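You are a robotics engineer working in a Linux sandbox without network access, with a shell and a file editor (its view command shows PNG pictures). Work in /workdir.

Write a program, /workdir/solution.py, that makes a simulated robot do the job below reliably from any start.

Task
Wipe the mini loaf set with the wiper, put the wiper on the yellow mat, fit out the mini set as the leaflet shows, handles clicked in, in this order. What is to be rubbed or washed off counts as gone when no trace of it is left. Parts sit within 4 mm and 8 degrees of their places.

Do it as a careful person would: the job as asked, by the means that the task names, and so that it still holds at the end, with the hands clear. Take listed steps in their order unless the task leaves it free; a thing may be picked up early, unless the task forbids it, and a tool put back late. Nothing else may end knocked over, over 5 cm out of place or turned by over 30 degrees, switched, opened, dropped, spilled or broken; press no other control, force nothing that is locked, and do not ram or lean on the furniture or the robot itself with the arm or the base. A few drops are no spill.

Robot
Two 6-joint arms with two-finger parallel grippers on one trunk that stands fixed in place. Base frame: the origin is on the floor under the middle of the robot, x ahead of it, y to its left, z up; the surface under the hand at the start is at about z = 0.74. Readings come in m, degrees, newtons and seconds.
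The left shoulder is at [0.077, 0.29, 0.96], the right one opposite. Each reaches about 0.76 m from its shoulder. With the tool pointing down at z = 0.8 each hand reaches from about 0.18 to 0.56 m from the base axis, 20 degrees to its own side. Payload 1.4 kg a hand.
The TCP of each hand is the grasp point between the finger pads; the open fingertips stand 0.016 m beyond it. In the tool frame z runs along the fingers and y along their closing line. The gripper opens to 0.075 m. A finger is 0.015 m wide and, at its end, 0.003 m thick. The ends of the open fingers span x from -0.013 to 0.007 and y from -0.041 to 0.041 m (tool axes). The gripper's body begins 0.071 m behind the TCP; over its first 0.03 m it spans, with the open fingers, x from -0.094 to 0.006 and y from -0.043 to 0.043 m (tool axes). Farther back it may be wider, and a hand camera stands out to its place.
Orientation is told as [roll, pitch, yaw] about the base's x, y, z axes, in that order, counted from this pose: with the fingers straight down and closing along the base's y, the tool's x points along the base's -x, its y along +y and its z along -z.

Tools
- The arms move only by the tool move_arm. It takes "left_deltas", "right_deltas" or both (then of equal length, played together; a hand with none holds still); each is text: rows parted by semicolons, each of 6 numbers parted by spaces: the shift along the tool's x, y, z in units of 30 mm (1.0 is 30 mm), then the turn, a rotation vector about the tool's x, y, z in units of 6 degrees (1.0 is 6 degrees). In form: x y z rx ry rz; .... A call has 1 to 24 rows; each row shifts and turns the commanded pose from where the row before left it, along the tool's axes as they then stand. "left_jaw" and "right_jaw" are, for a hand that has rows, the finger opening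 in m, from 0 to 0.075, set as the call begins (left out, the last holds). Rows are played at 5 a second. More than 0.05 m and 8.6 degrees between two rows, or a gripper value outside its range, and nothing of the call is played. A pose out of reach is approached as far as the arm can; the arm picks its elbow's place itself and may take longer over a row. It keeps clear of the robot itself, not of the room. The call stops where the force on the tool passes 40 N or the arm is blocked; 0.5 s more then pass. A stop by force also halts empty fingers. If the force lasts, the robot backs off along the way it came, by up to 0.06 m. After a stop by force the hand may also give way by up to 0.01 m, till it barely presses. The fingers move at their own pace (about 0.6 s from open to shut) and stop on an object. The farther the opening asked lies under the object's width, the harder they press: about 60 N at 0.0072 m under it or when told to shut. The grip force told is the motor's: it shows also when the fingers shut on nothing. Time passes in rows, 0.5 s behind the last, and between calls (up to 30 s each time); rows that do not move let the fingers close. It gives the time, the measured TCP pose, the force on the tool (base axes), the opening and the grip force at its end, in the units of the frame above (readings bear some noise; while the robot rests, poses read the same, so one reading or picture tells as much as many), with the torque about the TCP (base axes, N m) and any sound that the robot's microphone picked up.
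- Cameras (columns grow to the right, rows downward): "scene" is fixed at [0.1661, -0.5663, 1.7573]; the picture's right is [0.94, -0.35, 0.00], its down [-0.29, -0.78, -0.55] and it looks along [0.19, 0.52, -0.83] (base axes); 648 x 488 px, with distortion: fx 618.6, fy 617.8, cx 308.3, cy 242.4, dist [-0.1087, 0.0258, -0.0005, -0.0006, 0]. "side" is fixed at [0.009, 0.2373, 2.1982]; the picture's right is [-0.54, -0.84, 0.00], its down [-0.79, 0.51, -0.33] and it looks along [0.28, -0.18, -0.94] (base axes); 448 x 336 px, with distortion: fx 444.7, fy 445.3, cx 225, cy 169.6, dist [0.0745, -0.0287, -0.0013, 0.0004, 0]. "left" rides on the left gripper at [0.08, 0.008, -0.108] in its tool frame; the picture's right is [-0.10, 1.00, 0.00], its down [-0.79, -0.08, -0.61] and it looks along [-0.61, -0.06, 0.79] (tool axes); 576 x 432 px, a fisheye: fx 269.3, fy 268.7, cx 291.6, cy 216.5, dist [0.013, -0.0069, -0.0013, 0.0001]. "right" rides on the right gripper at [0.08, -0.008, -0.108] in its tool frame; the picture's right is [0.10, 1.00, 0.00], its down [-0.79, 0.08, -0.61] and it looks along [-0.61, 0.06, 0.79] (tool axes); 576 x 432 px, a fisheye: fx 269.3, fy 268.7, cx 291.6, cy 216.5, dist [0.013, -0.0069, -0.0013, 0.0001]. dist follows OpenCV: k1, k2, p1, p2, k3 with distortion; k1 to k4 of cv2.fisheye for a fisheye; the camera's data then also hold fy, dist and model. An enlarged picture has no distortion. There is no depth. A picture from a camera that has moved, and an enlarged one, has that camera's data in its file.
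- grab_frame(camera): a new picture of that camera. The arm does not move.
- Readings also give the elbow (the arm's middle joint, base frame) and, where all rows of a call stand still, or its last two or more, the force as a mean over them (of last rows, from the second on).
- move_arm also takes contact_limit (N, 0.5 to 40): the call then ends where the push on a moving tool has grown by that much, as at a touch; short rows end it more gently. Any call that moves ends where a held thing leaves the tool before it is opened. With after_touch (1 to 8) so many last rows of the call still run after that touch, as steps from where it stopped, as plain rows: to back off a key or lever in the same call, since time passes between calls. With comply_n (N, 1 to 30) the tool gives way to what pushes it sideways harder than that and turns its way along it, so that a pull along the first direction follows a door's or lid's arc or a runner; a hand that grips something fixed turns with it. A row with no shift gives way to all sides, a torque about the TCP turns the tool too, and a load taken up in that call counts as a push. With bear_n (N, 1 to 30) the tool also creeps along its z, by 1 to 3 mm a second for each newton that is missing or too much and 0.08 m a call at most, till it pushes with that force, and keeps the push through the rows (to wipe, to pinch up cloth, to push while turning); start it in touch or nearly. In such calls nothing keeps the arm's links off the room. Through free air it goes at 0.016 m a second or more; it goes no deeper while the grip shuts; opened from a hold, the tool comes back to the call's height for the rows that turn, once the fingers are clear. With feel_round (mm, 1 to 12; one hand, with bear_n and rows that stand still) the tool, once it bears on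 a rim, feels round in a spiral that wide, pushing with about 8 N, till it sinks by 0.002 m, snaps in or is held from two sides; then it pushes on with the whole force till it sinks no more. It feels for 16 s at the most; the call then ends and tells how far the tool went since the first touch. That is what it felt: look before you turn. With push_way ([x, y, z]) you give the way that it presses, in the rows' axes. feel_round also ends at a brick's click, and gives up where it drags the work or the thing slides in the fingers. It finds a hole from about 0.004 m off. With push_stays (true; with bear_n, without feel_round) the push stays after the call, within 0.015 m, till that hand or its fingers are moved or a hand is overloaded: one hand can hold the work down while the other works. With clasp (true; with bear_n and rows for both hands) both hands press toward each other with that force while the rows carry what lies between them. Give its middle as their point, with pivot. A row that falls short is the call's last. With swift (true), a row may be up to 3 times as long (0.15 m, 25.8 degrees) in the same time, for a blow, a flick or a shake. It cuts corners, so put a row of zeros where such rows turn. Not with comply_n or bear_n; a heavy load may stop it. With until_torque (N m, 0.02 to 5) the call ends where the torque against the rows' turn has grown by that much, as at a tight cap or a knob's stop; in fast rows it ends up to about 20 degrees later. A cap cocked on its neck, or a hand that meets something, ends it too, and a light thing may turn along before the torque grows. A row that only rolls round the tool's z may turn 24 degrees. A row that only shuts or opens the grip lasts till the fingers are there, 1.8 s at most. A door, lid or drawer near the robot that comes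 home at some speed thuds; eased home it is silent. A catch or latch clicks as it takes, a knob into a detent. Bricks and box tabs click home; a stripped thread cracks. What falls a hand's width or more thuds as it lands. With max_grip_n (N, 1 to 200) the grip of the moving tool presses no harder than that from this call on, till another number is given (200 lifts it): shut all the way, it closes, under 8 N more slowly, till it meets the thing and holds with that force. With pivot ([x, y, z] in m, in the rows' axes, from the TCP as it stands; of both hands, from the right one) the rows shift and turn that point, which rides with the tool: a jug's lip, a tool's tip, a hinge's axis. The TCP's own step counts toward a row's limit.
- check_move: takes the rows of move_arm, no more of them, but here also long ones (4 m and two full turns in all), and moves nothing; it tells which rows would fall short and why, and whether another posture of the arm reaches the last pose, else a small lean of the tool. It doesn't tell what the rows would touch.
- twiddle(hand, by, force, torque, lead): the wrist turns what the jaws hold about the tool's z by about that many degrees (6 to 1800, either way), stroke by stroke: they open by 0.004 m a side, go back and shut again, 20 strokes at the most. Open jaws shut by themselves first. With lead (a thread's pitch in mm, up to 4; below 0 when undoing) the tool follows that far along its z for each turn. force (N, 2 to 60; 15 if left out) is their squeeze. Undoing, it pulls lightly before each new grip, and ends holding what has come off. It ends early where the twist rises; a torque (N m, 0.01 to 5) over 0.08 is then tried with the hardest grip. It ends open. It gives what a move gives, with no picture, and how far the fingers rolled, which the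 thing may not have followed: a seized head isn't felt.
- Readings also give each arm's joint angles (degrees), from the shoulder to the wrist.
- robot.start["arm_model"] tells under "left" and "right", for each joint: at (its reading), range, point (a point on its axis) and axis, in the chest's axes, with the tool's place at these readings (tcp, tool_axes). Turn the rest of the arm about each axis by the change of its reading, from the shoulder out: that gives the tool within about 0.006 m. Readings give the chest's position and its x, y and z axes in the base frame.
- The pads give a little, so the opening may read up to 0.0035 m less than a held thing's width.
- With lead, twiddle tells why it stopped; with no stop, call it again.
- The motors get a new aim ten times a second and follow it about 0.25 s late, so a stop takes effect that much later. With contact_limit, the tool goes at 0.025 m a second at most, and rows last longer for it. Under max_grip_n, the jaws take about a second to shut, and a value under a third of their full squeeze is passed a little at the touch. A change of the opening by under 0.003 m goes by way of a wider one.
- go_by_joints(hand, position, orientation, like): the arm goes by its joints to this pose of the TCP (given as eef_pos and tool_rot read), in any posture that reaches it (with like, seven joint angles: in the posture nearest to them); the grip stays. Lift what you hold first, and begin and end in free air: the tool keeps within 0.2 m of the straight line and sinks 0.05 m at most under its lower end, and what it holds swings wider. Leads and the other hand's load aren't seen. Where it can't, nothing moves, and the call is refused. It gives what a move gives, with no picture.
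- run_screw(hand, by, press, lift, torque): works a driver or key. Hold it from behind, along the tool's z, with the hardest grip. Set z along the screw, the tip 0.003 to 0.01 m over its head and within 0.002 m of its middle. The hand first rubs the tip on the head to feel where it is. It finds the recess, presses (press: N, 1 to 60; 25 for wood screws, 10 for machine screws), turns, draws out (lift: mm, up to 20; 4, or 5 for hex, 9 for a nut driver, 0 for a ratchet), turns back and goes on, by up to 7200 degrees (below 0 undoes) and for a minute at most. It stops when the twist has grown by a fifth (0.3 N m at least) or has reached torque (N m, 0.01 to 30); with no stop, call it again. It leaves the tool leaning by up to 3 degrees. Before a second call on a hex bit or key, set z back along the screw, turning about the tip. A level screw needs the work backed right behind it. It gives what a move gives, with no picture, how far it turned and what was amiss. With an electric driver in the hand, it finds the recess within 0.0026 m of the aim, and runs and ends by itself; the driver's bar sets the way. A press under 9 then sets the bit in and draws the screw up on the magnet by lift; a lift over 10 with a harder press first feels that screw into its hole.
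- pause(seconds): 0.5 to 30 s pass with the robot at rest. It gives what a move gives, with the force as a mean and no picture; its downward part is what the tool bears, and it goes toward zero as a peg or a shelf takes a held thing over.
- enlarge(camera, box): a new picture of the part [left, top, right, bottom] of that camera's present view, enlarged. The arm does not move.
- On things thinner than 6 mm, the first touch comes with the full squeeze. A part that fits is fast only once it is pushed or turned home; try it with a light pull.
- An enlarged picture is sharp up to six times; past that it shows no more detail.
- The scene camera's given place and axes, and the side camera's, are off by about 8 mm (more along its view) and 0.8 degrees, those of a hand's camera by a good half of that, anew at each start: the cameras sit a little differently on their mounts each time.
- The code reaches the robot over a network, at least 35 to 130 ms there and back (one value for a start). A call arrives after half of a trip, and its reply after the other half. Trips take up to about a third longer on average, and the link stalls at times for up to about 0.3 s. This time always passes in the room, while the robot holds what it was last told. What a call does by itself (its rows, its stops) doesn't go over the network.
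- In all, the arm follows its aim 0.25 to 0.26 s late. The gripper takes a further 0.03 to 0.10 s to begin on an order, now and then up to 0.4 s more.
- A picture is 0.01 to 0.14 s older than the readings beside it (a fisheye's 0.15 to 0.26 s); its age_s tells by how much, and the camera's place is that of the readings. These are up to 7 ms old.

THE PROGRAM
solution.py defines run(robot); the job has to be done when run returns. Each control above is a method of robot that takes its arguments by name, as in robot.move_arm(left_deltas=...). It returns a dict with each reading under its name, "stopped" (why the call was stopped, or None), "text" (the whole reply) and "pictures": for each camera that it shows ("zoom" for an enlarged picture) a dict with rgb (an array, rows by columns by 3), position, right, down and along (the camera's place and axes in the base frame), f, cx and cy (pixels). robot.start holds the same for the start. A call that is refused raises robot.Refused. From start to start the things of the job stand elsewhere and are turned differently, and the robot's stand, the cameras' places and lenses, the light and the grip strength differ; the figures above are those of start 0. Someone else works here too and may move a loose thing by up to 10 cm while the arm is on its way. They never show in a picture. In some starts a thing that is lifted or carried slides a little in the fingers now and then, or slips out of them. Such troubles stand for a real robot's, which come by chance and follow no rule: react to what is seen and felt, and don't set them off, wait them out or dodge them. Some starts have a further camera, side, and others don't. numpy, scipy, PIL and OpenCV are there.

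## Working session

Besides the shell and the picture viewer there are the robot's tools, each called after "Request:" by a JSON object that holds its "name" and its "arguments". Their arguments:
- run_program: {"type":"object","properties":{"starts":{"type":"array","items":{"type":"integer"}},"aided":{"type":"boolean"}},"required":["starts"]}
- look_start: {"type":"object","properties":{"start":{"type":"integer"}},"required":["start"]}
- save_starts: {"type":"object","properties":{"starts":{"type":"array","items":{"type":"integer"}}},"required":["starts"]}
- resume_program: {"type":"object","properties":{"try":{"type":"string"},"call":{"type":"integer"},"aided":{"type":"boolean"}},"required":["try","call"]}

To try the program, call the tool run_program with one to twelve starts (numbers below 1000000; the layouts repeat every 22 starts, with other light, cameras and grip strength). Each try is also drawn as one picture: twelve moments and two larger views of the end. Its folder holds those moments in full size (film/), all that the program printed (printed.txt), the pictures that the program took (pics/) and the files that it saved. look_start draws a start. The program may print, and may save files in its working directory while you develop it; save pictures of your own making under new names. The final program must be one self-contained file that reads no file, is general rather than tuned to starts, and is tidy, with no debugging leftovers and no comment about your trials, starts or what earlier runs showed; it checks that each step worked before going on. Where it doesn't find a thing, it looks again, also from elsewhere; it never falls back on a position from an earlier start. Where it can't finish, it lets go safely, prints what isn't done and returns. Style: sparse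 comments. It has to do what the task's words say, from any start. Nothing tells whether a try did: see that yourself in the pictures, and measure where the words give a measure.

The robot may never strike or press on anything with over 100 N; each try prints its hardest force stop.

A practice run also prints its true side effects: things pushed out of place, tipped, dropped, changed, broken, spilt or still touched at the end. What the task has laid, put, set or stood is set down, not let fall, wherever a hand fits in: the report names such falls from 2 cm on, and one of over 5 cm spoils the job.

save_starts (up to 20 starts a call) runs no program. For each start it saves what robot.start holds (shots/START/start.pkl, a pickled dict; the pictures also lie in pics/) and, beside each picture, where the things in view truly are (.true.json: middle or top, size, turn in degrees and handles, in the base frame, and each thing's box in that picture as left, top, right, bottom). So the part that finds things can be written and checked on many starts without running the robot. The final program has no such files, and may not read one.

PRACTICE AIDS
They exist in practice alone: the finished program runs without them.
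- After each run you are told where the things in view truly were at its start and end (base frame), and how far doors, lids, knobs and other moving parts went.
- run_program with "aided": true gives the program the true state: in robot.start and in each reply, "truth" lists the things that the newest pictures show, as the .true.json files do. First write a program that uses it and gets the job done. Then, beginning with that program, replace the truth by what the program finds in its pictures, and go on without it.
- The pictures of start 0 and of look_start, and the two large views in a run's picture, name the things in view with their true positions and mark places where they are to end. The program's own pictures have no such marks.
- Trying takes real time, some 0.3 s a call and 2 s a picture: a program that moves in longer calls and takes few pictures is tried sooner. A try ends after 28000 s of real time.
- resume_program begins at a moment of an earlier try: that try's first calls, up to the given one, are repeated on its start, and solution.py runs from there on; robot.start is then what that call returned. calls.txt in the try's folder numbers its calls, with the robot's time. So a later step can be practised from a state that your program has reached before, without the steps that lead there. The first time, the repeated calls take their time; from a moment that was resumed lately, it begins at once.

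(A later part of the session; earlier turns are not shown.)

```bash
cd /workdir; cat src/e_arm.py src/f_kinds.py
```

```text
# ---------------------------------------------------------------- arms

LINKS = np.array([0.264, 0.2522, 0.074])
HAND = np.array([0.044, 0.0, 0.1664])
BACKLASH = np.radians(0.14)
FRICTION = np.radians([0.27, 0.38, 0.24, 0.12, 0.22, 0.27])


def joint_angles(T):
    """Angles of the six joints for tool poses in the shoulder's frame, and the degrees left before a limit."""
    x, z = T[..., :3, 0], T[..., :3, 2]
    W = T[..., :3, 3] - T[..., :3, :3] @ HAND
    swing = np.arctan2(W[..., 1], W[..., 0])
    c, s, (upper, fore, wrist) = np.cos(swing), np.sin(swing), LINKS
    pitch = np.arctan2(z[..., 0] * c + z[..., 1] * s, -z[..., 2])
    r, h = np.hypot(W[..., 0], W[..., 1]) - wrist * np.sin(pitch) - 0.02, W[..., 2] + wrist * np.cos(pitch)
    stretch = (r * r + h * h - upper ** 2 - fore ** 2) / (2 * upper * fore)
    elbow = np.arccos(np.clip(stretch, -1, 0.97))
    shoulder = np.arctan2(r, h) - np.arctan2(fore * np.sin(elbow), upper + fore * np.cos(elbow))
    ahead = np.stack([c * np.cos(pitch), s * np.cos(pitch), np.sin(pitch)], -1)
    q = np.stack([swing, shoulder, elbow, np.pi - pitch - shoulder - elbow, np.arcsin(z[..., 1] * c - z[..., 0] * s),
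                  np.arctan2((np.cross(x, ahead) * z).sum(-1), -(ahead * x).sum(-1))], -1)
    d = np.degrees(q)
    left = [(0.95 - stretch) * 120, 150 - d[..., 2], 82 - np.abs(d[..., 3] - 13.76), 80 - np.abs(d[..., 4]),
            111 - np.abs(d[..., 5]), 100 - np.abs(d[..., 0])]
    return q, np.min(left, 0)


def linkage(q):
    """Tool poses in the shoulder's frame for angles of the joints."""
    bends, d = np.cumsum(q[..., 1:4], -1), np.degrees(q)
    r, h = 0.02 + np.sin(bends) @ LINKS, np.cos(bends) @ LINKS
    R = turn('z', d[..., 0]) @ turn('y', d[..., 1:4].sum(-1) - 180) @ turn('x', d[..., 4]) @ DOWN @ turn('z', d[..., 5])
    return frame(np.stack([r * np.cos(q[..., 0]), r * np.sin(q[..., 0]), h], -1) + R @ HAND, R)


class Arm:
    """An arm with its camera. It learns how its true pose differs from its readings and moves by the true one."""
    DRIFT = spread(0.5, 0.1)

    def __init__(self, robot, name, belief):
        self.robot, self.name, self.belief = robot, name, belief
        self.side = s = 1 if name == 'left' else -1
        self.shoulder = frame([0.06, 0.3 * s, 0.96])
        self.lens = View(robot.start['pictures'][name])
        axes = [[-0.0976 * s, 0.9952, 0], [-0.7867, -0.0772 * s, -0.6124], [-0.6095, -0.0597 * s, 0.7905]]
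        self.mount = frame([0.08, 0.0078 * s, -0.1074], Rotation.from_matrix(np.transpose(axes)).as_matrix())
        # joint zeros, sag of three joints, the base's place, the camera's seat, and what changes from move to move
        self.errors = np.r_[np.zeros(6), 0, 0.02, 0.035, np.zeros(18)]
        belief.renew(self, block_diag(np.diag(np.radians([1, 1.5, 1.5, 2.5, 2, 2]) ** 2), 0.02 ** 2 * np.eye(3),
                                      spread(7, 0.4), spread([2.7, 2.7, 6], 0.3), self.DRIFT))
        self.q, self.rested, self.held, self.parked = None, True, None, False
        self.read(robot.start)
        self.command, self.meant, self.bias, self.adrift = self.reading, self.q, np.zeros(6), True

    def nudge(self, step):
        self.errors = self.errors + step

    def read(self, reply):
        R = Rotation.from_euler('xyz', reply[self.name + '_tool_rot'], degrees=True).as_matrix() @ DOWN
        self.reading = frame(reply[self.name + '_eef_pos'], R)
        q = joint_angles(inv(self.shoulder) @ self.reading)[0]
        if self.q is not None:
            q[0] = np.clip(self.q[0], q[0] - BACKLASH, q[0] + BACKLASH)
        self.q, self.width = q, reply[self.name + '_gripper_width']
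        self.force, self.torque = np.array(reply[self.name + '_wrist_force']), np.array(reply[self.name + '_torque'])  # dev

    def misreading(self, q):
        """By how much the joints truly stand beyond their readings."""
        levers = np.sin(np.cumsum(q[..., 1:4], -1)) * (LINKS + [0, 0, 0.056])
        error = np.zeros_like(q) + self.errors[:6]
        error[..., 1:4] += self.errors[6:9] * np.cumsum(levers[..., ::-1], -1)[..., ::-1]
        return error

    def placed(self, q):
        """The true poses of the tool at these readings of the joints."""
        return self.shoulder @ twist(self.errors[9:15]) @ linkage(q + self.misreading(q)) @ twist(self.errors[21:])

    def angles(self, T):
        """The readings at which the tool truly has the poses T, and the degrees left before a limit."""
        true, slack = joint_angles(inv(self.shoulder @ twist(self.errors[9:15])) @ T @ inv(twist(self.errors[21:])))
        return true - self.misreading(true - self.misreading(true)), slack

    @property
    def pose(self):
        return self.placed(self.q)

    @property
    def eye(self):
        return self.mount @ twist(self.errors[15:21])

    @property
    def camera(self):
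        return self.pose @ self.eye

    def faces(self):
        return apply(inv(self.eye), gripper_faces(self.width))

    def send(self, commands, jaw=None, **options):
        """Plays commanded poses as rows; False where the call was cut short."""
        self.heard, self.rested, self.parked = '', False, False
        for first in range(0, len(commands), 24):
            rows = []
            for T in commands[first:first + 24]:
                step = untwist(inv(self.command) @ T) / np.repeat([0.03, np.radians(6)], 3)
                rows.append(' '.join('%.5f' % v for v in step))
                self.command = T
            if jaw is not None:
                options[self.name + '_jaw'] = float(np.clip(jaw, 0, 0.075))
            reply = self.robot.move_arm(**{self.name + '_deltas': ';'.join(rows)}, **options)
            self.heard += reply['text']
            self.read(reply)
            if reply['stopped']:
                self.command, self.meant, self.adrift = self.reading, self.q, True
                return False
        return True

    def play(self, path, free=True, **options):
        """Follows joint angles, leading each joint by its friction; in free air it learns the lead."""
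        start, before, swing, commands = self.pose, self.q, self.q[0], [self.command]
        for q in path:
            way = np.tanh((q - before) / np.radians(0.08))
            T = self.shoulder @ linkage(q + self.bias + way * FRICTION)
            n = int(max(np.divide(gap(commands[-1], T), (48, 8.4)))) + 1
            commands += [between(commands[-1], T, (i + 1) / n) for i in range(n)]
            before, swing = q, np.clip(swing, q[0] - 3 * BACKLASH, q[0] + 3 * BACKLASH)
        self.q = np.r_[swing, self.q[1:]]
        whole = self.send(commands[1:], **options)
        log_move(self, path, way, free)  # dev
        moved = gap(start, self.pose)[0]
        if whole:
            self.meant = path[-1]
            if free:
                self.bias = np.clip(self.bias * np.exp(-moved / 200) + 0.6 * (self.meant - self.q), -0.02, 0.02)
        keep = np.exp(-0.02 - moved / 80)
        self.errors[21:] *= keep
        self.belief.loosen(self.slots[21:], (1 - keep ** 2) * self.DRIFT, keep)
        return whole

    def line(self, *goals, step=15, **options):
        """Straight ways through true poses, at most step mm a row."""
        path, A = [], self.placed(self.meant)
        for B in goals:
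            n = int(max(np.divide(gap(A, B), (step, min(7, step / 2))))) + 1
            path += [between(A, B, (i + 1) / n) for i in range(n)]
            A = B
        return self.play(self.angles(np.array(path))[0], **options)

    def reach(self, goal, mm=1.2, tries=3):
        for _ in range(tries):
            self.line(goal, step=12)
            if gap(self.pose, goal)[0] < mm:
                break

    def jaws(self, opening, **options):
        return self.send([self.command], opening, **options)

    def regain(self):
        """Makes the commanded pose known again; the hand has to be in free air."""
        angles = Rotation.from_matrix(self.command[:3, :3] @ DOWN).as_euler('xyz', degrees=True)
        try:
            self.read(self.robot.go_by_joints(hand=self.name, position=self.command[:3, 3].tolist(),
                                              orientation=angles.tolist()))
            self.adrift, self.rested, self.bias = False, False, np.zeros(6)
        except self.robot.Refused:
            pass


# ---------------------------------------------------------------- keeping clear

def hand_balls(opening):
    """Centres and radii of balls along the edges of the fingers, the gripper's body, the wrist and the camera."""
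    y, balls = opening / MM / 2, []
    for z, back, thick in ((15, -7, 3), (8, -13, 4.3), (0, -19, 5.7), (-10, -28, 7.5), (-22, -41, 12),
                           (-36, -62, 17.5), (-50, -84, 23)):
        for k in (-1, 1):
            balls += [(x, k * (y + t), z, 1) for x, t in ((6, 1), (6, thick - 1), (back / 2, thick - 1), (back, 1.5))]
    side = max(y + 14, 38)
    balls += [(x, k * side, z, 13) for x in (-2, -30, -58, -86) for k in (-1, 0, 1) for z in (-72, -94)]
    balls += [(-44, 0, -130, 38), (-85, 0, -125, 22), (-44, 0, -175, 50), (87, 0, -116, 21)]
    balls += [(x, 0, -122, 9) for x in (10, 30, 50)]
    balls = np.array(balls, float) * MM
    return balls[:, :3], balls[:, 3]


class Room:
    """The solid boxes of things as they stand, and the table."""

    def __init__(self, things, table=TABLE):
        self.table = table
        self.seats = np.concatenate([np.zeros((0, 4, 4))] + [t.pose @ t.shape.seats for t in things])
        self.halves = np.concatenate([np.zeros((0, 3))] + [t.shape.halves for t in things])

    def clearance(self, P, radii=0.0):
        """In mm and up to 30, for each group of balls; the last axis but one runs over a group."""
        least = np.minimum(P[..., 2] - self.table - radii, 0.03).astype(np.float32)
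        radii, flat_least = np.broadcast_to(radii, least.shape).ravel(), least.reshape(-1)
        x, y, z = P.reshape(-1, 3).T.astype(np.float32)
        for T, half in zip(self.seats, self.halves):
            c, size = T[:3, 3], np.abs(T[:3, :3]) @ half + 0.03
            near = np.flatnonzero(z - radii < c[2] + size[2])
            near = near[(np.abs(x[near] - c[0]) < size[0] + radii[near]) & (np.abs(y[near] - c[1]) < size[1] + radii[near])]
            out = np.abs((np.stack([x[near], y[near], z[near]], 1) - c) @ T[:3, :3]) - half
            d = norm(np.maximum(out, 0), axis=1) + np.minimum(out.max(1), 0) - radii[near]
            flat_least[near] = np.minimum(flat_least[near], d)
        return least.min(-1) / MM

    def strain(self, arm, T, opening, least=0.0):
        """What speaks against tool poses: nearness to the arm's limits and to things; infinite where they fail."""
        slack = arm.angles(T)[1]
        cost, fine = np.full(slack.shape, np.inf), slack > 0
        centres, radii = hand_balls(opening)
        clear = self.clearance(apply(T[fine], centres), radii) - least
        cost[fine] = np.where(clear > 0, (np.maximum(24 - slack[fine], 0) / 10) ** 2 + (np.maximum(5 - clear, 0) / 3) ** 2,
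                              np.inf)
        return cost


# ---------------------------------------------------------------- kinds of things

HALF_TURN = offset(R=turn('z', 180))
ON_TABLE = spread([3, 3, 0.3], [0.1, 0.1, 2])


class Kind:
    """A shape with the turns to try when it is sought, and the tool poses by which it can be held."""

    def __init__(self, name, shape, yaws=None, grips=None, cost=None, opening=0.0, thickness=0.0, least=0.55):
        self.name, self.shape, self.yaws, self.least = name, shape, yaws, least
        self.grips, self.cost, self.opening, self.thickness = grips, cost, opening, thickness


def plate_grips(x, heights, shifts, leans):
    """Grips from above on an upright plate that faces along x."""
    z, shift, lean, way = grid(heights, shifts, leans, (-1, 1))
    return tips(x, way * shift, z, 90 * way, lean), ((lean - 20) / 16) ** 2 + shift / 12 + (z - min(heights)) / 6


def handle_grips():
    shift, lean, roll, way = grid((0, -10), (15, 28, 38, 46), (-55, -45, -35, -20, 0, 20, 35, 45, 55), (-1, 1))
    grips = offset(z=BAR_Z, R=turn('x', roll)) @ tips(way * (shift + 11 * np.tan(np.radians(lean))), 0, -10, 90 - 90 * way, lean)
    return grips, ((lean - 25) / 18) ** 2 + ((np.abs(roll) - 15) / 30) ** 2 - shift / 20


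ROUND, SQUARE = np.arange(-90, 90, 4), np.arange(-24, 25, 3)
SET = Kind('loaf set', set_shape(), SQUARE, least=0.4)
RACK = Kind('rack', rack_shape(), SQUARE, least=0.45)
FLOOR = Kind('false floor', floor_shape(), ROUND, *plate_grips(0, (13, 16), (0, 9), (12, 20, 27, 33)), 0.03, 0.009)
DIVIDER = Kind('divider', divider_shape(), ROUND, *plate_grips(0, (26, 29), (0, 10), (12, 20, 28, 35, 41)), 0.018, 0.0016)
LID = Kind('lid', lid_shape(), ROUND, *plate_grips(-82.3, (15.5,), (0,), (8, 16, 25, 34)), 0.024, 0.0024)
HANDLE = Kind('handle', handle_shape(), ROUND, *handle_grips(), 0.029, 0.0146, 0.42)
CLOTH = Kind('wiper', block_shape(60, 60, -10, 85), opening=0.06, thickness=0.002)


def reddish(rgb):
    r, g, b = np.moveaxis(rgb.astype(float) + 3, -1, 0)
    return (r > 1.65 * g) & (r > 1.3 * b) & (b > 0.75 * g)


def yellowish(rgb):
    r, g, b = np.moveaxis(rgb.astype(float) + 3, -1, 0)
    return (g > 1.65 * b) & (r > g) & (r < 1.65 * g)


def largest_patch(mask, least, thin=3):
    """The largest patch of a mask once its thin parts are gone; None if it has too few cells."""
    labels, n = ndimage.label(ndimage.binary_opening(mask, np.ones((thin, thin))))
    sizes = np.bincount(labels.ravel(), minlength=2)[1:]
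    return labels == sizes.argmax() + 1 if sizes.max() >= least else None
```

```bash
cd /workdir; cat src/g_cell.py src/h_hands.py
```

```text
# ---------------------------------------------------------------- looking

BENCH = np.array([0.24, 0.78, -0.48, 0.56])


class Astray(Exception):
    """A thing is not where it was thought to be."""

    def __init__(self, thing):
        self.thing = thing


class Stuck(Exception):
    """The job cannot go on."""


def around(point, reach):
    return np.repeat(point[:2], 2) + np.array([-1, 1, -1, 1]) * reach


class Cell:
    """The robot, its cameras and the things that they have shown."""

    def __init__(self, robot):
        self.robot, self.belief, self.things = robot, Belief(), []
        self.left, self.right = self.arms = [Arm(robot, name, self.belief) for name in ('left', 'right')]
        self.fixed = [FixedCamera(name, robot.start['pictures'][name], self.belief)
                      for name in ('scene', 'side') if name in robot.start['pictures']]
        self.set, self.rack, self.cloth, self.mat = Thing(SET), Thing(RACK), Thing(CLOTH), None
        self.floors, self.dividers, self.lids = ([Thing(kind) for _ in range(3)] for kind in (FLOOR, DIVIDER, LID))
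        self.handles = [Thing(HANDLE), Thing(HANDLE)]

    def known(self, *but):
        return [thing for thing in self.things if thing.place is not None and thing not in but]

    def room(self, *but):
        return Room([thing for thing in self.known(*but) if not isinstance(thing.holder, Arm)])

    def put(self, thing, place, cov, holder=None):
        thing.place, thing.holder = place, holder
        self.belief.renew(thing, cov)
        for arm in self.arms:
            arm.held = thing if holder is arm else None if arm.held is thing else arm.held
        if thing not in self.things:
            self.things.append(thing)

    def lose(self, thing):
        self.put(thing, None, ON_TABLE)
        thing.done = False

    def doubt(self, thing, cov):
        self.belief.loosen(thing.slots, cov)

    def picture(self, eye, points=None):
        """A new picture; with points in the base frame, an enlarged one round them."""
        reply = None
        if not all(arm.rested for arm in self.arms):
            rest = self.robot.pause(seconds=0.5)
            for arm in self.arms:
                arm.read(rest)
                arm.rested = True
        if points is not None:
            P = apply(inv(eye.camera), points)
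            uv = eye.lens.project(P[eye.lens.in_sight(P)])
            if len(uv):
                size = np.array([eye.lens.w, eye.lens.h])
                half = np.clip(np.ptp(uv, axis=0).max() / 2 + 12, 40, 160)
                middle = np.clip((uv.min(0) + uv.max(0)) / 2, half, size - half)
                reply = self.robot.enlarge(camera=eye.name, box=[int(v) for v in (*middle - half, *middle + half)])
        reply = reply or self.robot.grab_frame(camera=eye.name)
        view = View(reply['pictures'].get('zoom') or reply['pictures'][eye.name])
        view.eye, view.cover = eye, eye.faces()
        return view

    def cover(self, eye, *but):
        back = inv(eye.camera)
        return np.concatenate([NO_FACES] + [apply(back @ other.pose, other.shape.faces) for other in self.known(*but)])

    def see(self, view, thing, shape=None):
        """Fits a thing to a picture and learns from it; None where it doesn't show as expected."""
        eye, cover, shape = view.eye, self.cover(view.eye, thing), shape or thing.shape

        def fitter(prior, cov):
            fit = locate(view, shape, prior, cov, cover)
            good = fit.score > thing.kind.least and (thing.holder or fit.tab > 0.4) and fit.count > 24 and fit.off < 6
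            note_fit(self, view, thing, shape, prior, fit, cover, good)  # dev
            return fit if good else None

        noise = spread(0.5, 0.2) if view.fisheye else spread(0.2, 0.1)
        parts = {eye, thing, thing.holder or thing}
        return self.belief.measure(lambda: inv(eye.camera) @ thing.pose, parts, noise, fitter)

    def see_fingers(self, view):
        arm = view.eye

        def fitter(prior, cov):
            fit = locate(view, finger_shape(arm.width), prior, cov)
            note('fingers', arm.name, 'score %.2f off %.1f' % (fit.score, fit.off), mmdeg(inv(prior) @ fit.T))  # dev
            return fit if fit.score > 0.5 else None

        view.cover = NO_FACES
        self.belief.measure(lambda: inv(arm.eye), [arm], spread(0.3, 0.15), fitter)
        view.cover = arm.faces()

    def look(self, arm, thing, *others):
        """Learns from a wide picture of the set and the things, then from a close one of the first."""
        view = self.picture(arm)
        for other in (self.set, *others):
            self.see(view, other)
        wide = self.see(view, thing)
        return bool(self.see(self.picture(arm, thing.points()), thing) or wide)

    def search(self, view, lost, area):
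        """Looks for lost things of one kind on the table, and enters those that a close picture bears out."""
        eye, kind = view.eye, lost[0].kind
        shape = loaded_rack_shape() if kind is RACK else kind.shape
        taken = [box for thing in self.known() for box in apply(thing.pose, thing.shape.corners())]
        rough = spread([4, 4, 2], [1, 1, 2.5])

        def judge(picture, T):
            fit = locate(picture, shape, inv(eye.camera) @ T, rough, self.cover(eye), tries=2)
            T = eye.camera @ fit.T
            return (2 * fit.score + fit.tab) / 3 * (fit.count > 40), flat(*T[:2, 3], yaw_of(T))

        def free(T):
            return Room(self.known(self.mat), 0).clearance(apply(T, [[0, 0, 0.003]])) > 10

        found = sightings(view, eye.camera, shape, flat(0, 0), area, kind.yaws, taken, 3 + 3 * len(lost))
        ranked = sorted((judge(view, T) for T in found if free(T)), key=lambda pair: -pair[0])
        for score, T in ranked:
            if lost and score > kind.least - 0.1 and free(T):
                close = view if kind is SET else self.picture(eye, apply(T, shape.P))
                turns = (T, T @ HALF_TURN) if kind is LID else (T,)
                score, T = max((judge(close, pose) for pose in turns), key=lambda pair: pair[0])
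                note('search', eye.name, kind.name, '%.2f' % score, T[:2, 3] * 1000, '%.0f' % yaw_of(T))  # dev
                if score > kind.least + 0.05:
                    self.put(lost[0], T, spread([15, 15, 0.3], [0.1, 0.1, 3]))
                    if self.see(close, lost[0], shape):
                        lost = lost[1:]
                    else:
                        self.lose(lost[0])

    def plan_view(self, view, z, area=BENCH, cell=2 * MM):
        """Points of a level grid, their colours, and which of them the picture has."""
        points = level_grid(area, z, cell)
        return (points, *view.colours(apply(inv(view.eye.camera), points)))

    def search_mat(self, view):
        points, rgb, shown = self.plan_view(view, TABLE + 4 * MM)
        both = ndimage.binary_closing(shown & (yellowish(rgb) | reddish(rgb)), np.ones((5, 5)))
        patch = largest_patch(both, 5000, 9)
        if patch is not None:
            centre, size, yaw = cv2.minAreaRect((points[patch, :2] / MM).astype(np.float32))
            note('mat', view.eye.name, np.round(centre), np.round(size), round(yaw))  # dev
            if min(size) > 150 and max(size) < 260:
                self.mat = Thing(Kind('mat', block_shape(size[0] / 2, size[1] / 2, 0, 4)))
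                self.put(self.mat, flat(*np.multiply(centre, MM), yaw), ON_TABLE)

    def cloth_cells(self, view, z=TABLE + 10 * MM):
        """Where the picture shows the cloth, as points at about its height."""
        points, rgb, shown = self.plan_view(view, z)
        patch = largest_patch(shown & reddish(rgb), 350)
        return None if patch is None else points[patch]


# ---------------------------------------------------------------- moving things

STILL = np.eye(4)[None]
LIFT = offset(z=np.array([0, 22, 50]))


class Place:
    """Poses for a thing in a holder's frame, the shifts on the way there, and slants that it may have in the hand."""

    def __init__(self, holder, poses, steps=LIFT, slants=STILL):
        self.holder, self.poses, self.steps, self.slants = holder, poses, steps, slants

    @property
    def origin(self):
        return np.eye(4) if self.holder is None else self.holder.pose


class Route:
    """An arm and a grip that take a thing, slanted as given, to a pose of a place."""

    def __init__(self, cost, thing, arm=None, grip=None, start=None, place=None, pose=None, end=None):
        self.cost, self.thing, self.arm, self.grip = cost, thing, arm, grip
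        self.start, self.place, self.pose, self.end = start, place, pose, end

    def at(self, x=0.0, y=0.0, z=0.0):
        """The tool's pose with the thing shifted by so many mm from its place."""
        return self.place.origin @ offset(x, y, z) @ self.pose @ self.end @ inv(self.thing.place)

    def miss(self):
        """The thing's shift from its place in mm."""
        return (inv(self.place.origin) @ self.thing.pose - self.pose)[:3, 3] / MM


def slants(*degrees):
    return offset(z=9) @ offset(R=turn('y', np.array(degrees))) @ offset(z=-9)


SLANTS = slants(0, -3, 3, -6, 6)


class Hands(Cell):

    def travel(self, arm, goal, jaw=None):
        """Goes by the joints, with the shoulder raised as far as what lies between asks for."""
        if not arm.held and jaw is None:
            jaw = arm.width
        for other in self.arms:
            if other is not arm and not other.parked and goal is not self.parking[arm.side]:
                self.park(other)
        room, (centres, radii) = self.room(), hand_balls(max(arm.width, jaw or 0))
        if arm.held:
            load = apply(arm.held.place, np.r_[arm.held.shape.P[::4], arm.held.shape.corners().reshape(-1, 3)])
            centres, radii = np.r_[centres, load], np.r_[radii, np.zeros(len(load))]
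        a, b, t = arm.meant, arm.angles(goal)[0], np.linspace(0, 1, 41)[:, None]
        ways = []
        for lift in np.radians([0, 3, 6, 10, 15, 22]):
            wait = min(0.12, lift)
            way = a + (b - a) * np.clip((t - wait) / (1 - 2 * wait), 0, 1)
            way[:, 1:2] -= lift * np.minimum(1, np.minimum(t, 1 - t) / 0.2)
            poses = arm.placed(way)
            clear = room.clearance(apply(poses, centres), radii)
            need = np.min([clear[i] + 0.25 * norm(poses[:, :3, 3] - poses[i, :3, 3], axis=1) / MM for i in (0, -1)], 0)
            ways.append((min(0, (clear - np.minimum(need, 22) + 2).min()), way, poses))
            if ways[-1][0] == 0:
                break
        _, way, poses = max(ways, key=lambda found: found[0])
        note('travel', arm.name, 'lifts', [round(float(w[0])) for w in ways], goal[:3, 3] * 1000)  # dev
        rows = np.cumsum([0] + [max(*np.divide(gap(A, B), (36, 7.2)), 1e-6) for A, B in zip(poses, poses[1:])])
        share = np.linspace(0, 1, int(rows[-1] * 1.1) + 3)[1:]
        share -= 0.08 / np.pi * np.sin(2 * np.pi * share)
        path = np.transpose([np.interp(share * rows[-1], rows, joint) for joint in way.T])
        if arm.adrift and room.clearance(apply(arm.pose, centres), radii) > 20:
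            arm.regain()
        for _ in range(3):
            if arm.play(path, jaw=jaw):
                break
            self.check(arm)
            path = path[norm(path - arm.q, axis=1).argmin():]
        self.check(arm)

    parking = {side: tool([0.16, 0.525 * side, 0.98], 66 * side, 5) for side in (-1, 1)}

    def park(self, *arms):
        for arm in arms:
            if not arm.parked:
                self.travel(arm, self.parking[arm.side])
                arm.parked = True

    def check(self, arm):
        """Raises Astray where the fingers have nothing between them any more."""
        thing = arm.held
        if thing and (arm.width < 0.4 * thing.kind.thickness or 'left the tool' in arm.heard):
            note('SLIPPED', thing.name, arm.width, thing.pose[:3, 3] * 1000)  # dev
            raise Astray(thing)

    def lookouts(self, near=None):
        """Pictures from one place after the other, each with the area worth searching."""
        if near is not None:
            for arm in self.arms:
                if not arm.parked:
                    yield self.picture(arm), around(near, 0.13)
        self.park(*self.arms)
        for camera in self.fixed:
            yield self.picture(camera), BENCH
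        spots = np.transpose(grid((0.38, 0.58), (-0.32, -0.1, 0.12, 0.34)))
        for x, y in sorted(spots, key=lambda spot: 0 if near is None else norm(spot - near[:2])):
            arm = self.left if y > 0 else self.right
            self.travel(arm, tool([0.16 + 0.6 * x, y, 0.9], -20 * arm.side * (abs(y) < 0.2), 50 * x - 19), 0.075)
            view = self.picture(arm)
            if self.set.place is not None:
                self.see(view, self.set)
            yield view, around((x, y), 0.2)

    def find(self, things, near=None):
        for view, area in self.lookouts(near):
            for kind in dict.fromkeys(thing.kind for thing in things):
                lost = [thing for thing in things if thing.kind is kind and thing.place is None]
                if lost and (kind is SET or self.set.place is not None):
                    self.search(view, lost, area)
            if self.mat is None and self.set.place is not None:
                self.search_mat(view)
            if self.mat and all(thing.place is not None for thing in things):
                return True
        return False

    def toil(self, arm, thing, place, room):
        """The cost of each grip at each pose of a place, and the slant that goes with it."""
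        kind = thing.kind
        poses = place.origin @ place.steps @ (place.poses[:, None] @ place.slants)[:, :, None]
        poses = poses @ kind.grips[:, None, None, None]
        if kind is HANDLE:
            poses = np.concatenate([poses, backed(poses[..., :1, :, :], np.array([[20], [45]]))], -3)
        cost = room.strain(arm, poses, kind.opening).max(-1)
        cost += (np.degrees(np.arccos(place.slants[:, 2, 2])) / 3) ** 2
        return cost.min(-1), cost.argmin(-1)

    def plan(self, thing, goal, stands=()):
        """The best route to the goal, or the first of two that lead there by way of a stand."""
        room, kind = self.room(thing), thing.kind
        here = Place(thing.holder, thing.stance[None], LIFT, SLANTS if thing.slotted else STILL)
        out, into = ([self.toil(arm, thing, place, room) for arm in self.arms] for place in (here, goal))
        take, bring = (np.array([cost.min(1) for cost, _ in ends]) + kind.cost / 2 for ends in (out, into))
        best = Route(np.inf, thing)
        for place in (goal, *stands):
            if place is not goal and (best.cost < 6 or not np.isfinite(take).any()):
                break
            there = into if place is goal else [self.toil(arm, thing, place, room) for arm in self.arms]
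            costs = np.array([cost for cost, _ in there]) + kind.cost[:, None] / 2
            total = take[..., None] + costs
            if place is not goal:
                total += 6 + (bring[..., None] + costs).min((0, 1)) + norm(place.poses[:, :2, 3] - thing.place[:2, 3], axis=1)
            if total.size and total.min() < best.cost:
                a, g, p = np.unravel_index(total.argmin(), total.shape)
                best = Route(total.min(), thing, self.arms[a], kind.grips[g], here.slants[out[a][1][g, 0]],
                             place, place.poses[p], place.slants[there[a][1][g, p]])
        return best

    def on_bench(self, thing, poses):
        """Whether a thing at these poses keeps to the ground that the job's things took up at the start."""
        P = apply(poses, thing.shape.corners().reshape(-1, 3))
        return (P[..., :2] @ self.bounds[:, :2].T + self.bounds[:, 2]).max((1, 2)) < 0.02

    def table_stands(self, thing):
        poses = flat(*grid(np.arange(0.3, 0.62, 0.03), np.arange(-0.2, 0.5, 0.045), np.arange(-180, 180, 22.5)))
        poses = poses[self.on_bench(thing, poses)]
        return Place(None, poses[Room(self.known(thing), 0).clearance(apply(poses, thing.shape.P[::3])) > 14], LIFT[::2])

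    def pick(self, route):
        """Takes a thing up; False where it stands so differently that the route has to be planned anew."""
        arm, thing, kind = route.arm, route.thing, route.thing.kind
        here = Place(thing.holder, None)
        planned = here.origin @ thing.stance
        self.travel(arm, backed(planned @ route.start @ route.grip, 45), kind.opening)
        if thing.holder is None:
            self.doubt(thing, spread([4, 4, 0], [0, 0, 2]))
        if not self.look(arm, thing, *{thing.holder} - {None, self.set}):
            raise Astray(thing)
        if np.any(np.greater(gap(planned, here.origin @ thing.stance), (14, 8))):
            return False
        pose = here.origin @ thing.stance @ route.start
        arm.line(backed(pose @ route.grip, 20))
        arm.reach(pose @ route.grip, 1.8, 2)
        note('grip at', mmdeg(inv(pose @ route.grip) @ arm.pose), arm.force)  # dev
        arm.jaws(0)
        note('shut', thing.name, arm.width, mmdeg(inv(pose @ route.grip) @ arm.pose))  # dev
        if not 0.4 * kind.thickness < arm.width < kind.thickness + 0.003:
            arm.jaws(kind.opening)
            arm.line(backed(pose @ route.grip, 50))
            self.doubt(thing, spread([6, 6, 1], [1, 1, 4]))
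            return False
        # the pads square the thing up; it keeps only its shift and turn in their plane
        slip = untwist(inv(arm.pose) @ pose @ route.grip) * [1, 0, 1, 0, 1, 0]
        self.put(thing, twist(slip) @ inv(route.grip), spread(0.1, 0.1), arm)
        self.doubt_grip(thing, 1)
        arm.line(raised(pose @ route.grip, 22), step=8)
        arm.line(raised(pose @ route.grip, 50))
        self.check(arm)
        return True

    def doubt_grip(self, thing, mm):
        """Allows for sliding and turning between the pads, and for rolling where the thing is round."""
        self.doubt(thing, carried(spread([mm, 0.15, mm], [0.3, 1.3 * mm, 0.3]), inv(thing.place) @ offset(z=10)))
        if thing.kind is HANDLE:
            self.doubt(thing, carried(spread(0, [1.3 * mm, 0, 0]), offset(z=BAR_Z)))

    def look_held(self, arm, *others):
        """Finds how the thing sits in the fingers now."""
        thing = arm.held
        for mm in (1, 6):
            self.doubt_grip(thing, mm)
            if self.look(arm, thing, *others):
                return True
            self.check(arm)
        return False

    def release(self, route, cov):
        """Lets the thing go at its place and draws the hand up."""
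        arm, thing = route.arm, route.thing
        arm.line(arm.pose, step=8, free=False)
        arm.jaws(thing.kind.opening)
        self.put(thing, route.pose, cov, route.place.holder)
        arm.line(backed(arm.pose, 20), backed(arm.pose, 48), step=12)

    def drag(self, lid):
        """Draws a lid within reach, with two fingertips pressed on its top."""
        room, opening = self.room(lid), 0.05
        x, yaw, lean = grid((-20, 10, 35, 60), np.arange(-180, 180, 15), (20, 30, 38, 45))
        touches = tips(x, 0, 9.4 + 6 * np.sin(np.radians(lean)), yaw, lean)
        touches = touches[(np.abs(apply(touches, [[0, 0.03, 0.016], [0, -0.03, 0.016]])[..., 0]) < 0.075).all(1)]
        dx, dy, spin = grid(np.arange(-300, 1, 30), np.arange(-90, 91, 30), (-30, 0, 30))
        ways = offset(np.outer(dx, (0, 0.33, 0.67, 1)), np.outer(dy, (0, 0.33, 0.67, 1))) @ upright(lid.pose)
        ways = ways @ offset(R=turn('z', np.outer(spin, (0, 0.33, 0.67, 1))))
        clear = Room(self.known(lid), 0).clearance(apply(ways, lid.shape.P[::3]))
        fine = (clear[:, 1:] > np.minimum(clear[:, :1], 12) - 1).all(1) & self.on_bench(lid, ways[:, -1]) & (dx < 0)
        ways, effort, found = ways[fine], (np.hypot(dx, dy) / 60 + np.abs(spin) / 30)[fine], []
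        for arm in self.arms:
            after = (self.toil(arm, lid, Place(None, ways[:, -1], LIFT[::2]), room)[0] + lid.kind.cost[:, None]).min(0)
            cost = room.strain(arm, ways @ touches[:, None, None], opening).max(-1) + 3 * after + effort
            cost += norm(touches[:, :2, 3], axis=1)[:, None] / 0.04
            t, w = np.unravel_index(cost.argmin(), cost.shape)
            found.append((cost[t, w], arm, touches[t], ways[w]))
        cost, arm, touch, way = min(found, key=lambda entry: entry[0])
        note('DRAG', arm.name, cost, apply(touch, [0, 0, 0.016]) * 1000, 180 - tilt_of(touch), way[0, :2, 3] * 1000, way[-1, :2, 3] * 1000, yaw_of(way[0]), yaw_of(way[-1]))  # dev
        if not np.isfinite(cost):
            raise Stuck('a lid is out of reach')
        self.travel(arm, raised(way[0] @ touch, 45), opening)
        self.doubt(lid, spread([4, 4, 0], [0, 0, 2]))
        if not self.look(arm, lid):
            raise Astray(lid)
        if gap(way[0], lid.pose)[0] < 12:
            arm.line(raised(way[0] @ touch, 5), step=12)
            arm.line(raised(way[0] @ touch, -20), step=8, free=False)
            note('drag press', arm.force, (arm.pose - way[0] @ touch)[:3, 3] * 1000)  # dev
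            start = arm.pose
            arm.line(*raised(way[1:] @ touch, -20), step=12, free=False)
            note('dragged', arm.force, (arm.pose - way[-1] @ touch)[:3, 3] * 1000)  # dev
            self.put(lid, upright(arm.pose @ inv(start) @ way[0]), spread([8, 8, 0.3], [0.1, 0.1, 5]))
            lid.place[2, 3] = TABLE
            arm.line(arm.pose, raised(arm.pose, 60), free=False)
            if not self.look(arm, lid):
                raise Astray(lid)

    def set_down(self, route):
        arm = route.arm
        self.travel(arm, route.at(z=25))
        self.look_held(arm)
        arm.line(route.at(z=6), step=10)
        arm.line(route.at(z=-3), step=5, free=False)
        self.check(arm)
        self.release(route, ON_TABLE)
```

```bash
cd /workdir; cat src/i_wipe.py src/j_job.py
```

```text
# ---------------------------------------------------------------- wiping

TINS = (PITCH, 0.0, -PITCH)
ACROSS = [1, 0, -1, 0, 1, 0, -1]
LANES = [(1, 0), (0, 0), (-1, 0), (-1, 1), (0, 1), *[(1, j) for j in ACROSS], (0, -1), *[(-1, -j) for j in ACROSS], (0, 0)]


class Wiper(Hands):

    def strokes(self, arm, tin):
        """Tool poses with the fingertips on the middle, the sides and the corners of a tin's floor, and their cost."""
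        yaw, lean, roll, share = grid((-20, -10, 0, 10, 20), np.arange(0, 37, 4), np.arange(-18, 19, 3), (1, 0.88, 0.75))
        room, poses, total = self.room(), {}, 0.0
        for i, j in set(LANES):
            x, y = 60 * i * share, 18 * j * share
            T = self.set.pose @ tips(x, tin + y, TIN_Z + 7, yaw, lean, roll)
            cost = (room.strain(arm, T, 0.003, -3) + 40 * (1 - share) + (yaw / 15) ** 2
                    + ((lean - 18 - 15 * i) / 10) ** 2 + ((roll - 9 * j) / 8) ** 2)
            best = cost.argmin()
            poses[i, j], total = raised(T[best], -7), total + cost[best]
        return poses, total

    def reaching(self, points, opening, leans=(8, 18, 28, 36, 43, 49), arms=None):
        """For each arm, the best pose with the fingertips at one of the points, whose order is their merit."""
        i, yaw, lean = grid(np.arange(len(points)), np.arange(-90, 91, 15), leans)
        T = tips(*np.transpose(points)[:, i] / MM, yaw, lean)
        room, found = self.room(self.mat), {}
        for arm in arms or self.arms:
            cost = sum(room.strain(arm, raised(T, z), opening) for z in (6, 60)) / 2
            cost += (yaw / 45) ** 2 + ((lean - 15) / 20) ** 2 + norm(points[i] - points[0], axis=1) / 0.008
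            found[arm] = cost.min(), T[cost.argmin()]
        return found

    def find_cloth(self):
        for view, _ in self.lookouts():
            cells = self.cloth_cells(view)
            if cells is not None:
                return cells
        raise Stuck('the wiper is not to be seen')

    def pinch_spots(self, cells):
        """Points of the cloth, from its middle outward, on what it lies on."""
        middle = cells.mean(0)
        spots = middle + np.transpose(grid(*[np.array([0, -12, 12, -24, 24]) * MM] * 2, [0]))
        spots[:, 2] = TABLE + 4 * MM
        return spots

    def take_cloth(self, arm):
        """Pinches the cloth up by its middle; False where that is out of this arm's reach."""
        cells = self.find_cloth()
        for _ in range(4):
            cost, pose = self.reaching(self.pinch_spots(cells), CLOTH.opening, arms=[arm])[arm]
            note('pinch', arm.name, cost, cells.mean(0) * 1000, len(cells), pose[:3, 3] * 1000, yaw_of(pose @ HALF_TURN), 180 - tilt_of(pose))  # dev
            if not np.isfinite(cost):
                return False
            self.travel(arm, raised(pose, 75), 0.075)
            view = self.picture(arm)
            self.see(view, self.set)
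            near = self.cloth_cells(view)
            note('cloth near', None if near is None else (near.mean(0) * 1000, len(near)), view=view)  # dev
            if near is not None and norm(near.mean(0) - cells.mean(0)) < 0.025:
                arm.line(raised(pose, 10), jaw=CLOTH.opening)
                arm.line(raised(pose, -8), step=6, free=False)
                arm.send([arm.command] * 4, 0)
                arm.line(raised(pose, 30), raised(pose, 110))
                note('pinched', arm.width)  # dev
                if arm.width > 0.4 * CLOTH.thickness:
                    self.put(self.cloth, np.eye(4), ON_TABLE, arm)
                    return True
            cells = self.find_cloth()
        raise Stuck('the wiper cannot be taken up')

    def lay_cloth(self, arm, shift=(0, 0, 0)):
        """Lays the cloth on the mat, as near to a point shifted from its middle as the arm gets."""
        spots = self.mat.pose[:3, 3] + shift + np.transpose(grid(*[np.array([0, -12, 12, -24, 24, -36, 36]) * MM] * 2, [0.016]))
        pose = self.reaching(spots, CLOTH.opening, arms=[arm])[arm][1]
        note('lay', arm.name, pose[:3, 3] * 1000, yaw_of(pose @ HALF_TURN), 180 - tilt_of(pose))  # dev
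        self.travel(arm, raised(pose, 90))
        arm.line(pose)
        self.check(arm)
        arm.send([arm.command] * 3, CLOTH.opening)
        self.lose(self.cloth)
        arm.line(raised(pose, 80), jaw=0.075)

    def scrub(self, arm, tin):
        poses = self.strokes(arm, tin)[0]
        self.travel(arm, raised(poses[0, 0], 115))
        arm.line(raised(poses[0, 0], 4))
        for way in (1, -1):
            goals = [raised(offset(*self.set.pose[:3, :2] @ [12 * i, 14 * j * way]) @ poses[i, j * way], -9) for i, j in LANES]
            arm.line(*goals, step=14, free=False)
            note('wiped', arm.force, arm.width)  # dev
            self.check(arm)
        arm.line(raised(poses[0, 0], 30), raised(poses[0, 0], 125))
        self.doubt(self.set, spread([1.2, 1.2, 0], [0, 0, 0.3]))
        self.check(arm)

    def tin_floor(self, tin):
        return apply(self.set.pose, np.transpose(grid(np.linspace(-TIN_X, TIN_X, 7), (tin - TIN_Y, tin, tin + TIN_Y), [TIN_Z])) * MM)

    def overlook(self, tin):
        """Brings a hand's camera to where it sees all of a tin's floor."""
        x, y, z, yaw, lean = grid((-85, -50, 0), (-40, -20, 0, 20, 40), (170, 200, 230), np.arange(-90, 91, 15), (-5, 3, 10))
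        R = tips(0, 0, 0, yaw, lean)[:, :3, :3]
        floor, found = self.tin_floor(tin), []
        for arm in self.arms:
            T = self.set.pose @ offset(x, tin + y, z, R) @ frame(-arm.eye[:3, 3])
            P = apply(inv(T @ arm.eye), floor)
            lost = ~arm.lens.in_sight(P, 12) | hidden(P.reshape(-1, 3), apply(inv(arm.eye), gripper_faces(0.075))).reshape(len(T), -1)
            cost = self.room().strain(arm, T, 0.075, 10) + 3 * lost.sum(1) + (y / 30) ** 2 + (x / 70) ** 2 + arm.parked
            found.append((cost.min(), arm, T[cost.argmin()]))
        cost, arm, pose = min(found, key=lambda entry: entry[0])
        note('overlook', tin, arm.name, cost, yaw_of(pose @ HALF_TURN))  # dev
        self.travel(arm, pose, 0.075)
        view = self.picture(arm)
        self.see_fingers(view)
        self.see(view, self.set)
        return arm

    def stained(self, tin):
        view = self.picture(self.overlook(tin), self.tin_floor(tin))
        points = apply(self.set.pose, level_grid(np.array([-76, 76, tin - 33, tin + 33]) * MM, TIN_Z * MM, 0.25 * MM))
        rgb = view.colours(apply(inv(view.eye.camera), points))[0]
        cv2.imwrite('tin%03d_%d.png' % (DEV['calls'], tin), rgb[::-1, :, ::-1])  # dev
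        return False

    def wipe(self):
        dirty = TINS
        for _ in range(3):
            costs = {tin: {arm: self.strokes(arm, tin)[1] for arm in self.arms} for tin in dirty}
            note('stroke costs', [[round(float(c), 1) for c in costs[tin].values()] for tin in dirty])  # dev
            share = {arm: [tin for tin in dirty if min(self.arms, key=costs[tin].get) is arm] for arm in self.arms}
            for arm in (self.right, self.left):
                if share[arm]:
                    if not self.take_cloth(arm):
                        raise Stuck('cloth out of reach')
                    for tin in share[arm]:
                        self.scrub(arm, tin)
                    far = arm is self.right and share[self.left] and self.mat.pose[1, 3] < -0.24
                    self.lay_cloth(arm, (-0.025, 0.04, 0) if far else (0, 0, 0))
            dirty = [tin for tin in dirty if self.stained(tin)]
            if not dirty:
                return


# ---------------------------------------------------------------- fitting out

FLOOR_Z, LID_Z, NOSE, HANDLE_DEPTH = TIN_Z + 6, 50.0, 84.5, 22.0
IN_SET = spread([1, 1, 0.5], [0.5, 0.5, 1])
SET_PLAY = spread([1.2, 1.2, 0], [0, 0, 0.3])
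IN_SLOT = spread([0.7, 0.7, 0.3], [0.3, 4, 1])


def both_ways(T):
    return np.array([T, T @ HALF_TURN])


def rises(*mm):
    return offset(z=np.array(mm))


class Job(Wiper):

    def survey(self):
        self.park(*self.arms)
        things = [self.set, *self.floors, self.rack, *self.lids]
        if not self.find(things):
            missing = {thing.name for thing in things if thing.place is None} or {'mat'}
            raise Stuck('not found: ' + ', '.join(missing))
        for thing, place in zip(self.dividers + self.handles, np.r_[SLOTS, HOLES]):
            self.put(thing, place, IN_SLOT if thing.kind is DIVIDER else spread([0.6, 0.6, 0.3], [3, 0.3, 1]), self.rack)
        for arm in self.arms:
            middle = self.set.pose[1, 3] / 2
            for x, y, z, yaw, lean, jaw in ((0.4, 0.12, 0.92, -15, 10, 0.075), (0.48, 0.04, 0.88, -80, 25, 0.03)):
                self.travel(arm, tool([x, middle + y * arm.side, z], yaw * arm.side, lean), jaw)
                view = self.picture(arm)
                self.see_fingers(view)
                for thing in (self.set, *self.floors):
                    self.see(view, thing)
        corners = np.concatenate([apply(thing.pose, thing.shape.corners()).reshape(-1, 3) for thing in (self.mat, *things[1:])])
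        self.bounds = ConvexHull(corners[:, :2]).equations

    def sits(self, arm, thing, place):
        """Looks whether a thing sits at one of the poses of a place."""
        seen = self.look(arm, thing)
        misses = [gap(place.origin @ pose, thing.pose) for pose in place.poses]
        note('sits', thing.name, seen, mmdeg(inv(place.origin @ place.poses[np.argmin([m[1] for m in misses])]) @ thing.pose))  # dev
        return seen and any(mm < 3.6 and deg < 7 for mm, deg in misses)

    def lower(self, route, *heights, x=0.0, y=0.0):
        for z in heights:
            route.arm.line(route.at(x, y, z), step=9)
            note('lower', route.thing.name, z, route.miss(), route.arm.force)  # dev
            self.check(route.arm)

    def press(self, route, z, x=0.0, y=0.0):
        """Aims below what the thing will meet, and tells how high it stays."""
        route.arm.line(route.at(x, y, z), step=5, free=False)
        note('press', route.thing.name, z, route.miss(), route.arm.force)  # dev
        self.check(route.arm)
        return route.miss()[2]

    def seat_floor(self, route):
        self.travel(route.arm, route.at(z=62))
        self.look_held(route.arm)
        self.lower(route, 25, 8)
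        self.press(route, -4)
        self.release(route, IN_SET)

    def seat_divider(self, route):
        arm = route.arm
        self.travel(arm, route.at(z=53))
        self.look_held(arm)
        for x in (0, 1.8, -1.8, 3.6, -3.6):
            self.lower(route, 32, 25, 20, x=x)
            if self.press(route, -4, x) < 13:
                break
        self.release(route, IN_SLOT)

    def slide_lid(self, route):
        """Lays the lid's nose, which has no lips, over the rim, and pushes the lid home from there."""
        arm, lid = route.arm, route.thing

        def nose(x, y, z, dip=2.0):
            return route.place.origin @ route.pose @ offset(x, y, z, turn('y', dip)) @ offset(-NOSE) @ inv(lid.place)

        def nose_at():
            self.check(arm)
            note('nose', mmdeg(inv(route.place.origin @ route.pose) @ lid.pose @ offset(NOSE)), arm.force)  # dev
            return apply(inv(route.place.origin @ route.pose) @ lid.pose, [NOSE * MM, 0, 0]) / MM

        for x in (-73, -73, -70, -75, -72):
            self.travel(arm, nose(x, 0, 22))
            self.look_held(arm)
            arm.reach(nose(x, 0, 10), 2)
            nose_at()  # dev
            arm.line(nose(x, 0, -5), step=4, free=False)
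            if nose_at()[2] > 0:
                arm.line(nose(x, 6, -6), nose(x, -6, -6), nose(x, 0, -5), step=3, free=False)
            self.look_held(arm)
            if abs(nose_at()[2]) < 3.5:
                arm.line(nose(-55, 0, -5, 1.5), nose(-40, 0, -4, 1), step=6, free=False)
                if nose_at()[0] > -52:
                    break
            arm.line(nose(x - 8, 0, 0), step=6, free=False)
        else:
            raise Stuck('a lid does not go on')
        arm.line(nose(-20, 0, -3, 0.5), nose(30, 0, -2, 0), nose(NOSE + 8, 0, 0, 0), step=10, free=False)
        for beyond in (16, 26):
            if nose_at()[0] < NOSE - 1.5:
                arm.line(nose(NOSE + beyond, 0, 0, 0), step=6, free=False)
        self.release(route, IN_SET)
        self.doubt(self.set, SET_PLAY)

    def click_handle(self, route):
        arm, handle = route.arm, route.thing
        self.travel(arm, route.at(z=HANDLE_DEPTH + 25))
        self.look_held(arm)
        for x, y in ((0, 0), (0, 0), (2, 0), (-2, 0), (0, 2), (0, -2), (3.5, 0), (-3.5, 0)):
            arm.reach(route.at(x, y, HANDLE_DEPTH + 8), 1.5, 2)
            self.check(arm)
            self.doubt_grip(handle, 0.7)
            view = self.picture(arm, np.r_[handle.points(), handle.points() - [0, 0, 0.014]])
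            self.see(view, handle)
            self.see(view, self.set)
            self.lower(route, HANDLE_DEPTH + 4, HANDLE_DEPTH + 1, x=x, y=y)
            if self.press(route, 6, x, y) > HANDLE_DEPTH - 6:
                continue
            for z in (-8, -20, -30, -40, -50, -62):
                sunk = self.press(route, z)
                if 'snap' in arm.heard:
                    return self.release(route, IN_SET)
                if sunk < -14:
                    break
            arm.line(arm.pose, raised(arm.pose, 15), free=False)
        raise Stuck('a handle does not click in')

    def fit(self, things, goal, insert, stands=()):
        """Brings one of the things to the goal, by way of a stand where no grip does it in one."""
        things = [thing for thing in things if not thing.done]
        for _ in range(8):
            try:
                routes = [self.plan(thing, goal) for thing in things]
                if min(route.cost for route in routes) > 6:
                    routes = [self.plan(thing, goal, stands or [self.table_stands(thing)]) for thing in things]
                route = min(routes, key=lambda route: route.cost)
                note_route(route, routes, goal)  # dev
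                if route.cost > 14 and things[0].kind is LID:
                    self.drag(min(things, key=lambda lid: lid.pose[0, 3]))
                    continue
                if not np.isfinite(route.cost):
                    raise Stuck('no way to bring a ' + things[0].name)
                if not self.pick(route):
                    continue
                things = [route.thing]
                self.route = route; checkpoint(self, 'picked')  # dev
                if route.place.holder is None:
                    self.set_down(route)
                    continue
                insert(route)
                if not self.sits(route.arm, route.thing, route.place):
                    snap(self, 'notsits', cube(route.thing.pose[:3, 3], 0.06))  # dev
                if route.place is goal:
                    route.thing.done = True
                    return
            except Astray as astray:
                thing, arm = astray.thing, astray.thing.holder
                near = thing.pose[:3, 3]
                if isinstance(arm, Arm):  # dev
                    self.lose(thing); arm.line(backed(arm.pose, 70), jaw=0.03); snap(self, 'slipped', None, arm); self.park(arm); snap(self, 'slipped', cube(near, 0.09)); snap(self, 'slipped')  # dev
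                    self.route = route; checkpoint(self, 'slipped')  # dev
                    if norm((goal.origin @ goal.poses[0])[:2, 3] - near[:2]) < 0.02:  # dev
                        self.put(thing, goal.poses[0], IN_SET, self.set)  # dev
                        thing.done = True  # dev
                        return  # dev
                self.lose(thing)
                if thing.kind in (FLOOR, LID):  # dev
                    self.park(*self.arms); self.search(self.picture(self.fixed[0]), [thing], around(near, 0.2))  # dev
                if thing.place is None:  # dev
                    note('GIVEN UP', thing.name); thing.done = True  # dev
                    return  # dev
        raise Stuck('a %s does not go to its place' % things[0].name)

    def fit_floors(self):
        for tin in TINS:
            self.fit(self.floors, Place(self.set, both_ways(offset(0, tin, TIN_Z)), rises(0, 25, 62)), self.seat_floor)

    def fit_dividers(self):
        floors = sorted((floor.place for floor in self.floors if floor.holder), key=lambda T: -T[1, 3])
        slots = [Place(self.set, both_ways(flat(*T[:2, 3], yaw_of(T), FLOOR_Z * MM)), rises(0, 22, 53), SLANTS) for T in floors]
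        for i, slot in enumerate(slots):
            self.fit(self.dividers, slot, self.seat_divider, slots[i + 1:])

    def fit_lids(self):
        for tin in TINS:
            way = offset(np.array([0, 0, -85, -154]), 0, np.array([48, 0, 0, 25]))
            self.fit(self.lids, Place(self.set, offset(0, tin, LID_Z)[None], way), self.slide_lid)

    def fit_handles(self):
        ends = [Place(self.set, both_ways(offset(0, y, SOCKET_Z - HANDLE_DEPTH)), rises(0, 22, 48)) for y in (SOCKET_Y, -SOCKET_Y)]
        for end in ends:
            self.fit(self.handles, end, self.click_handle)
```

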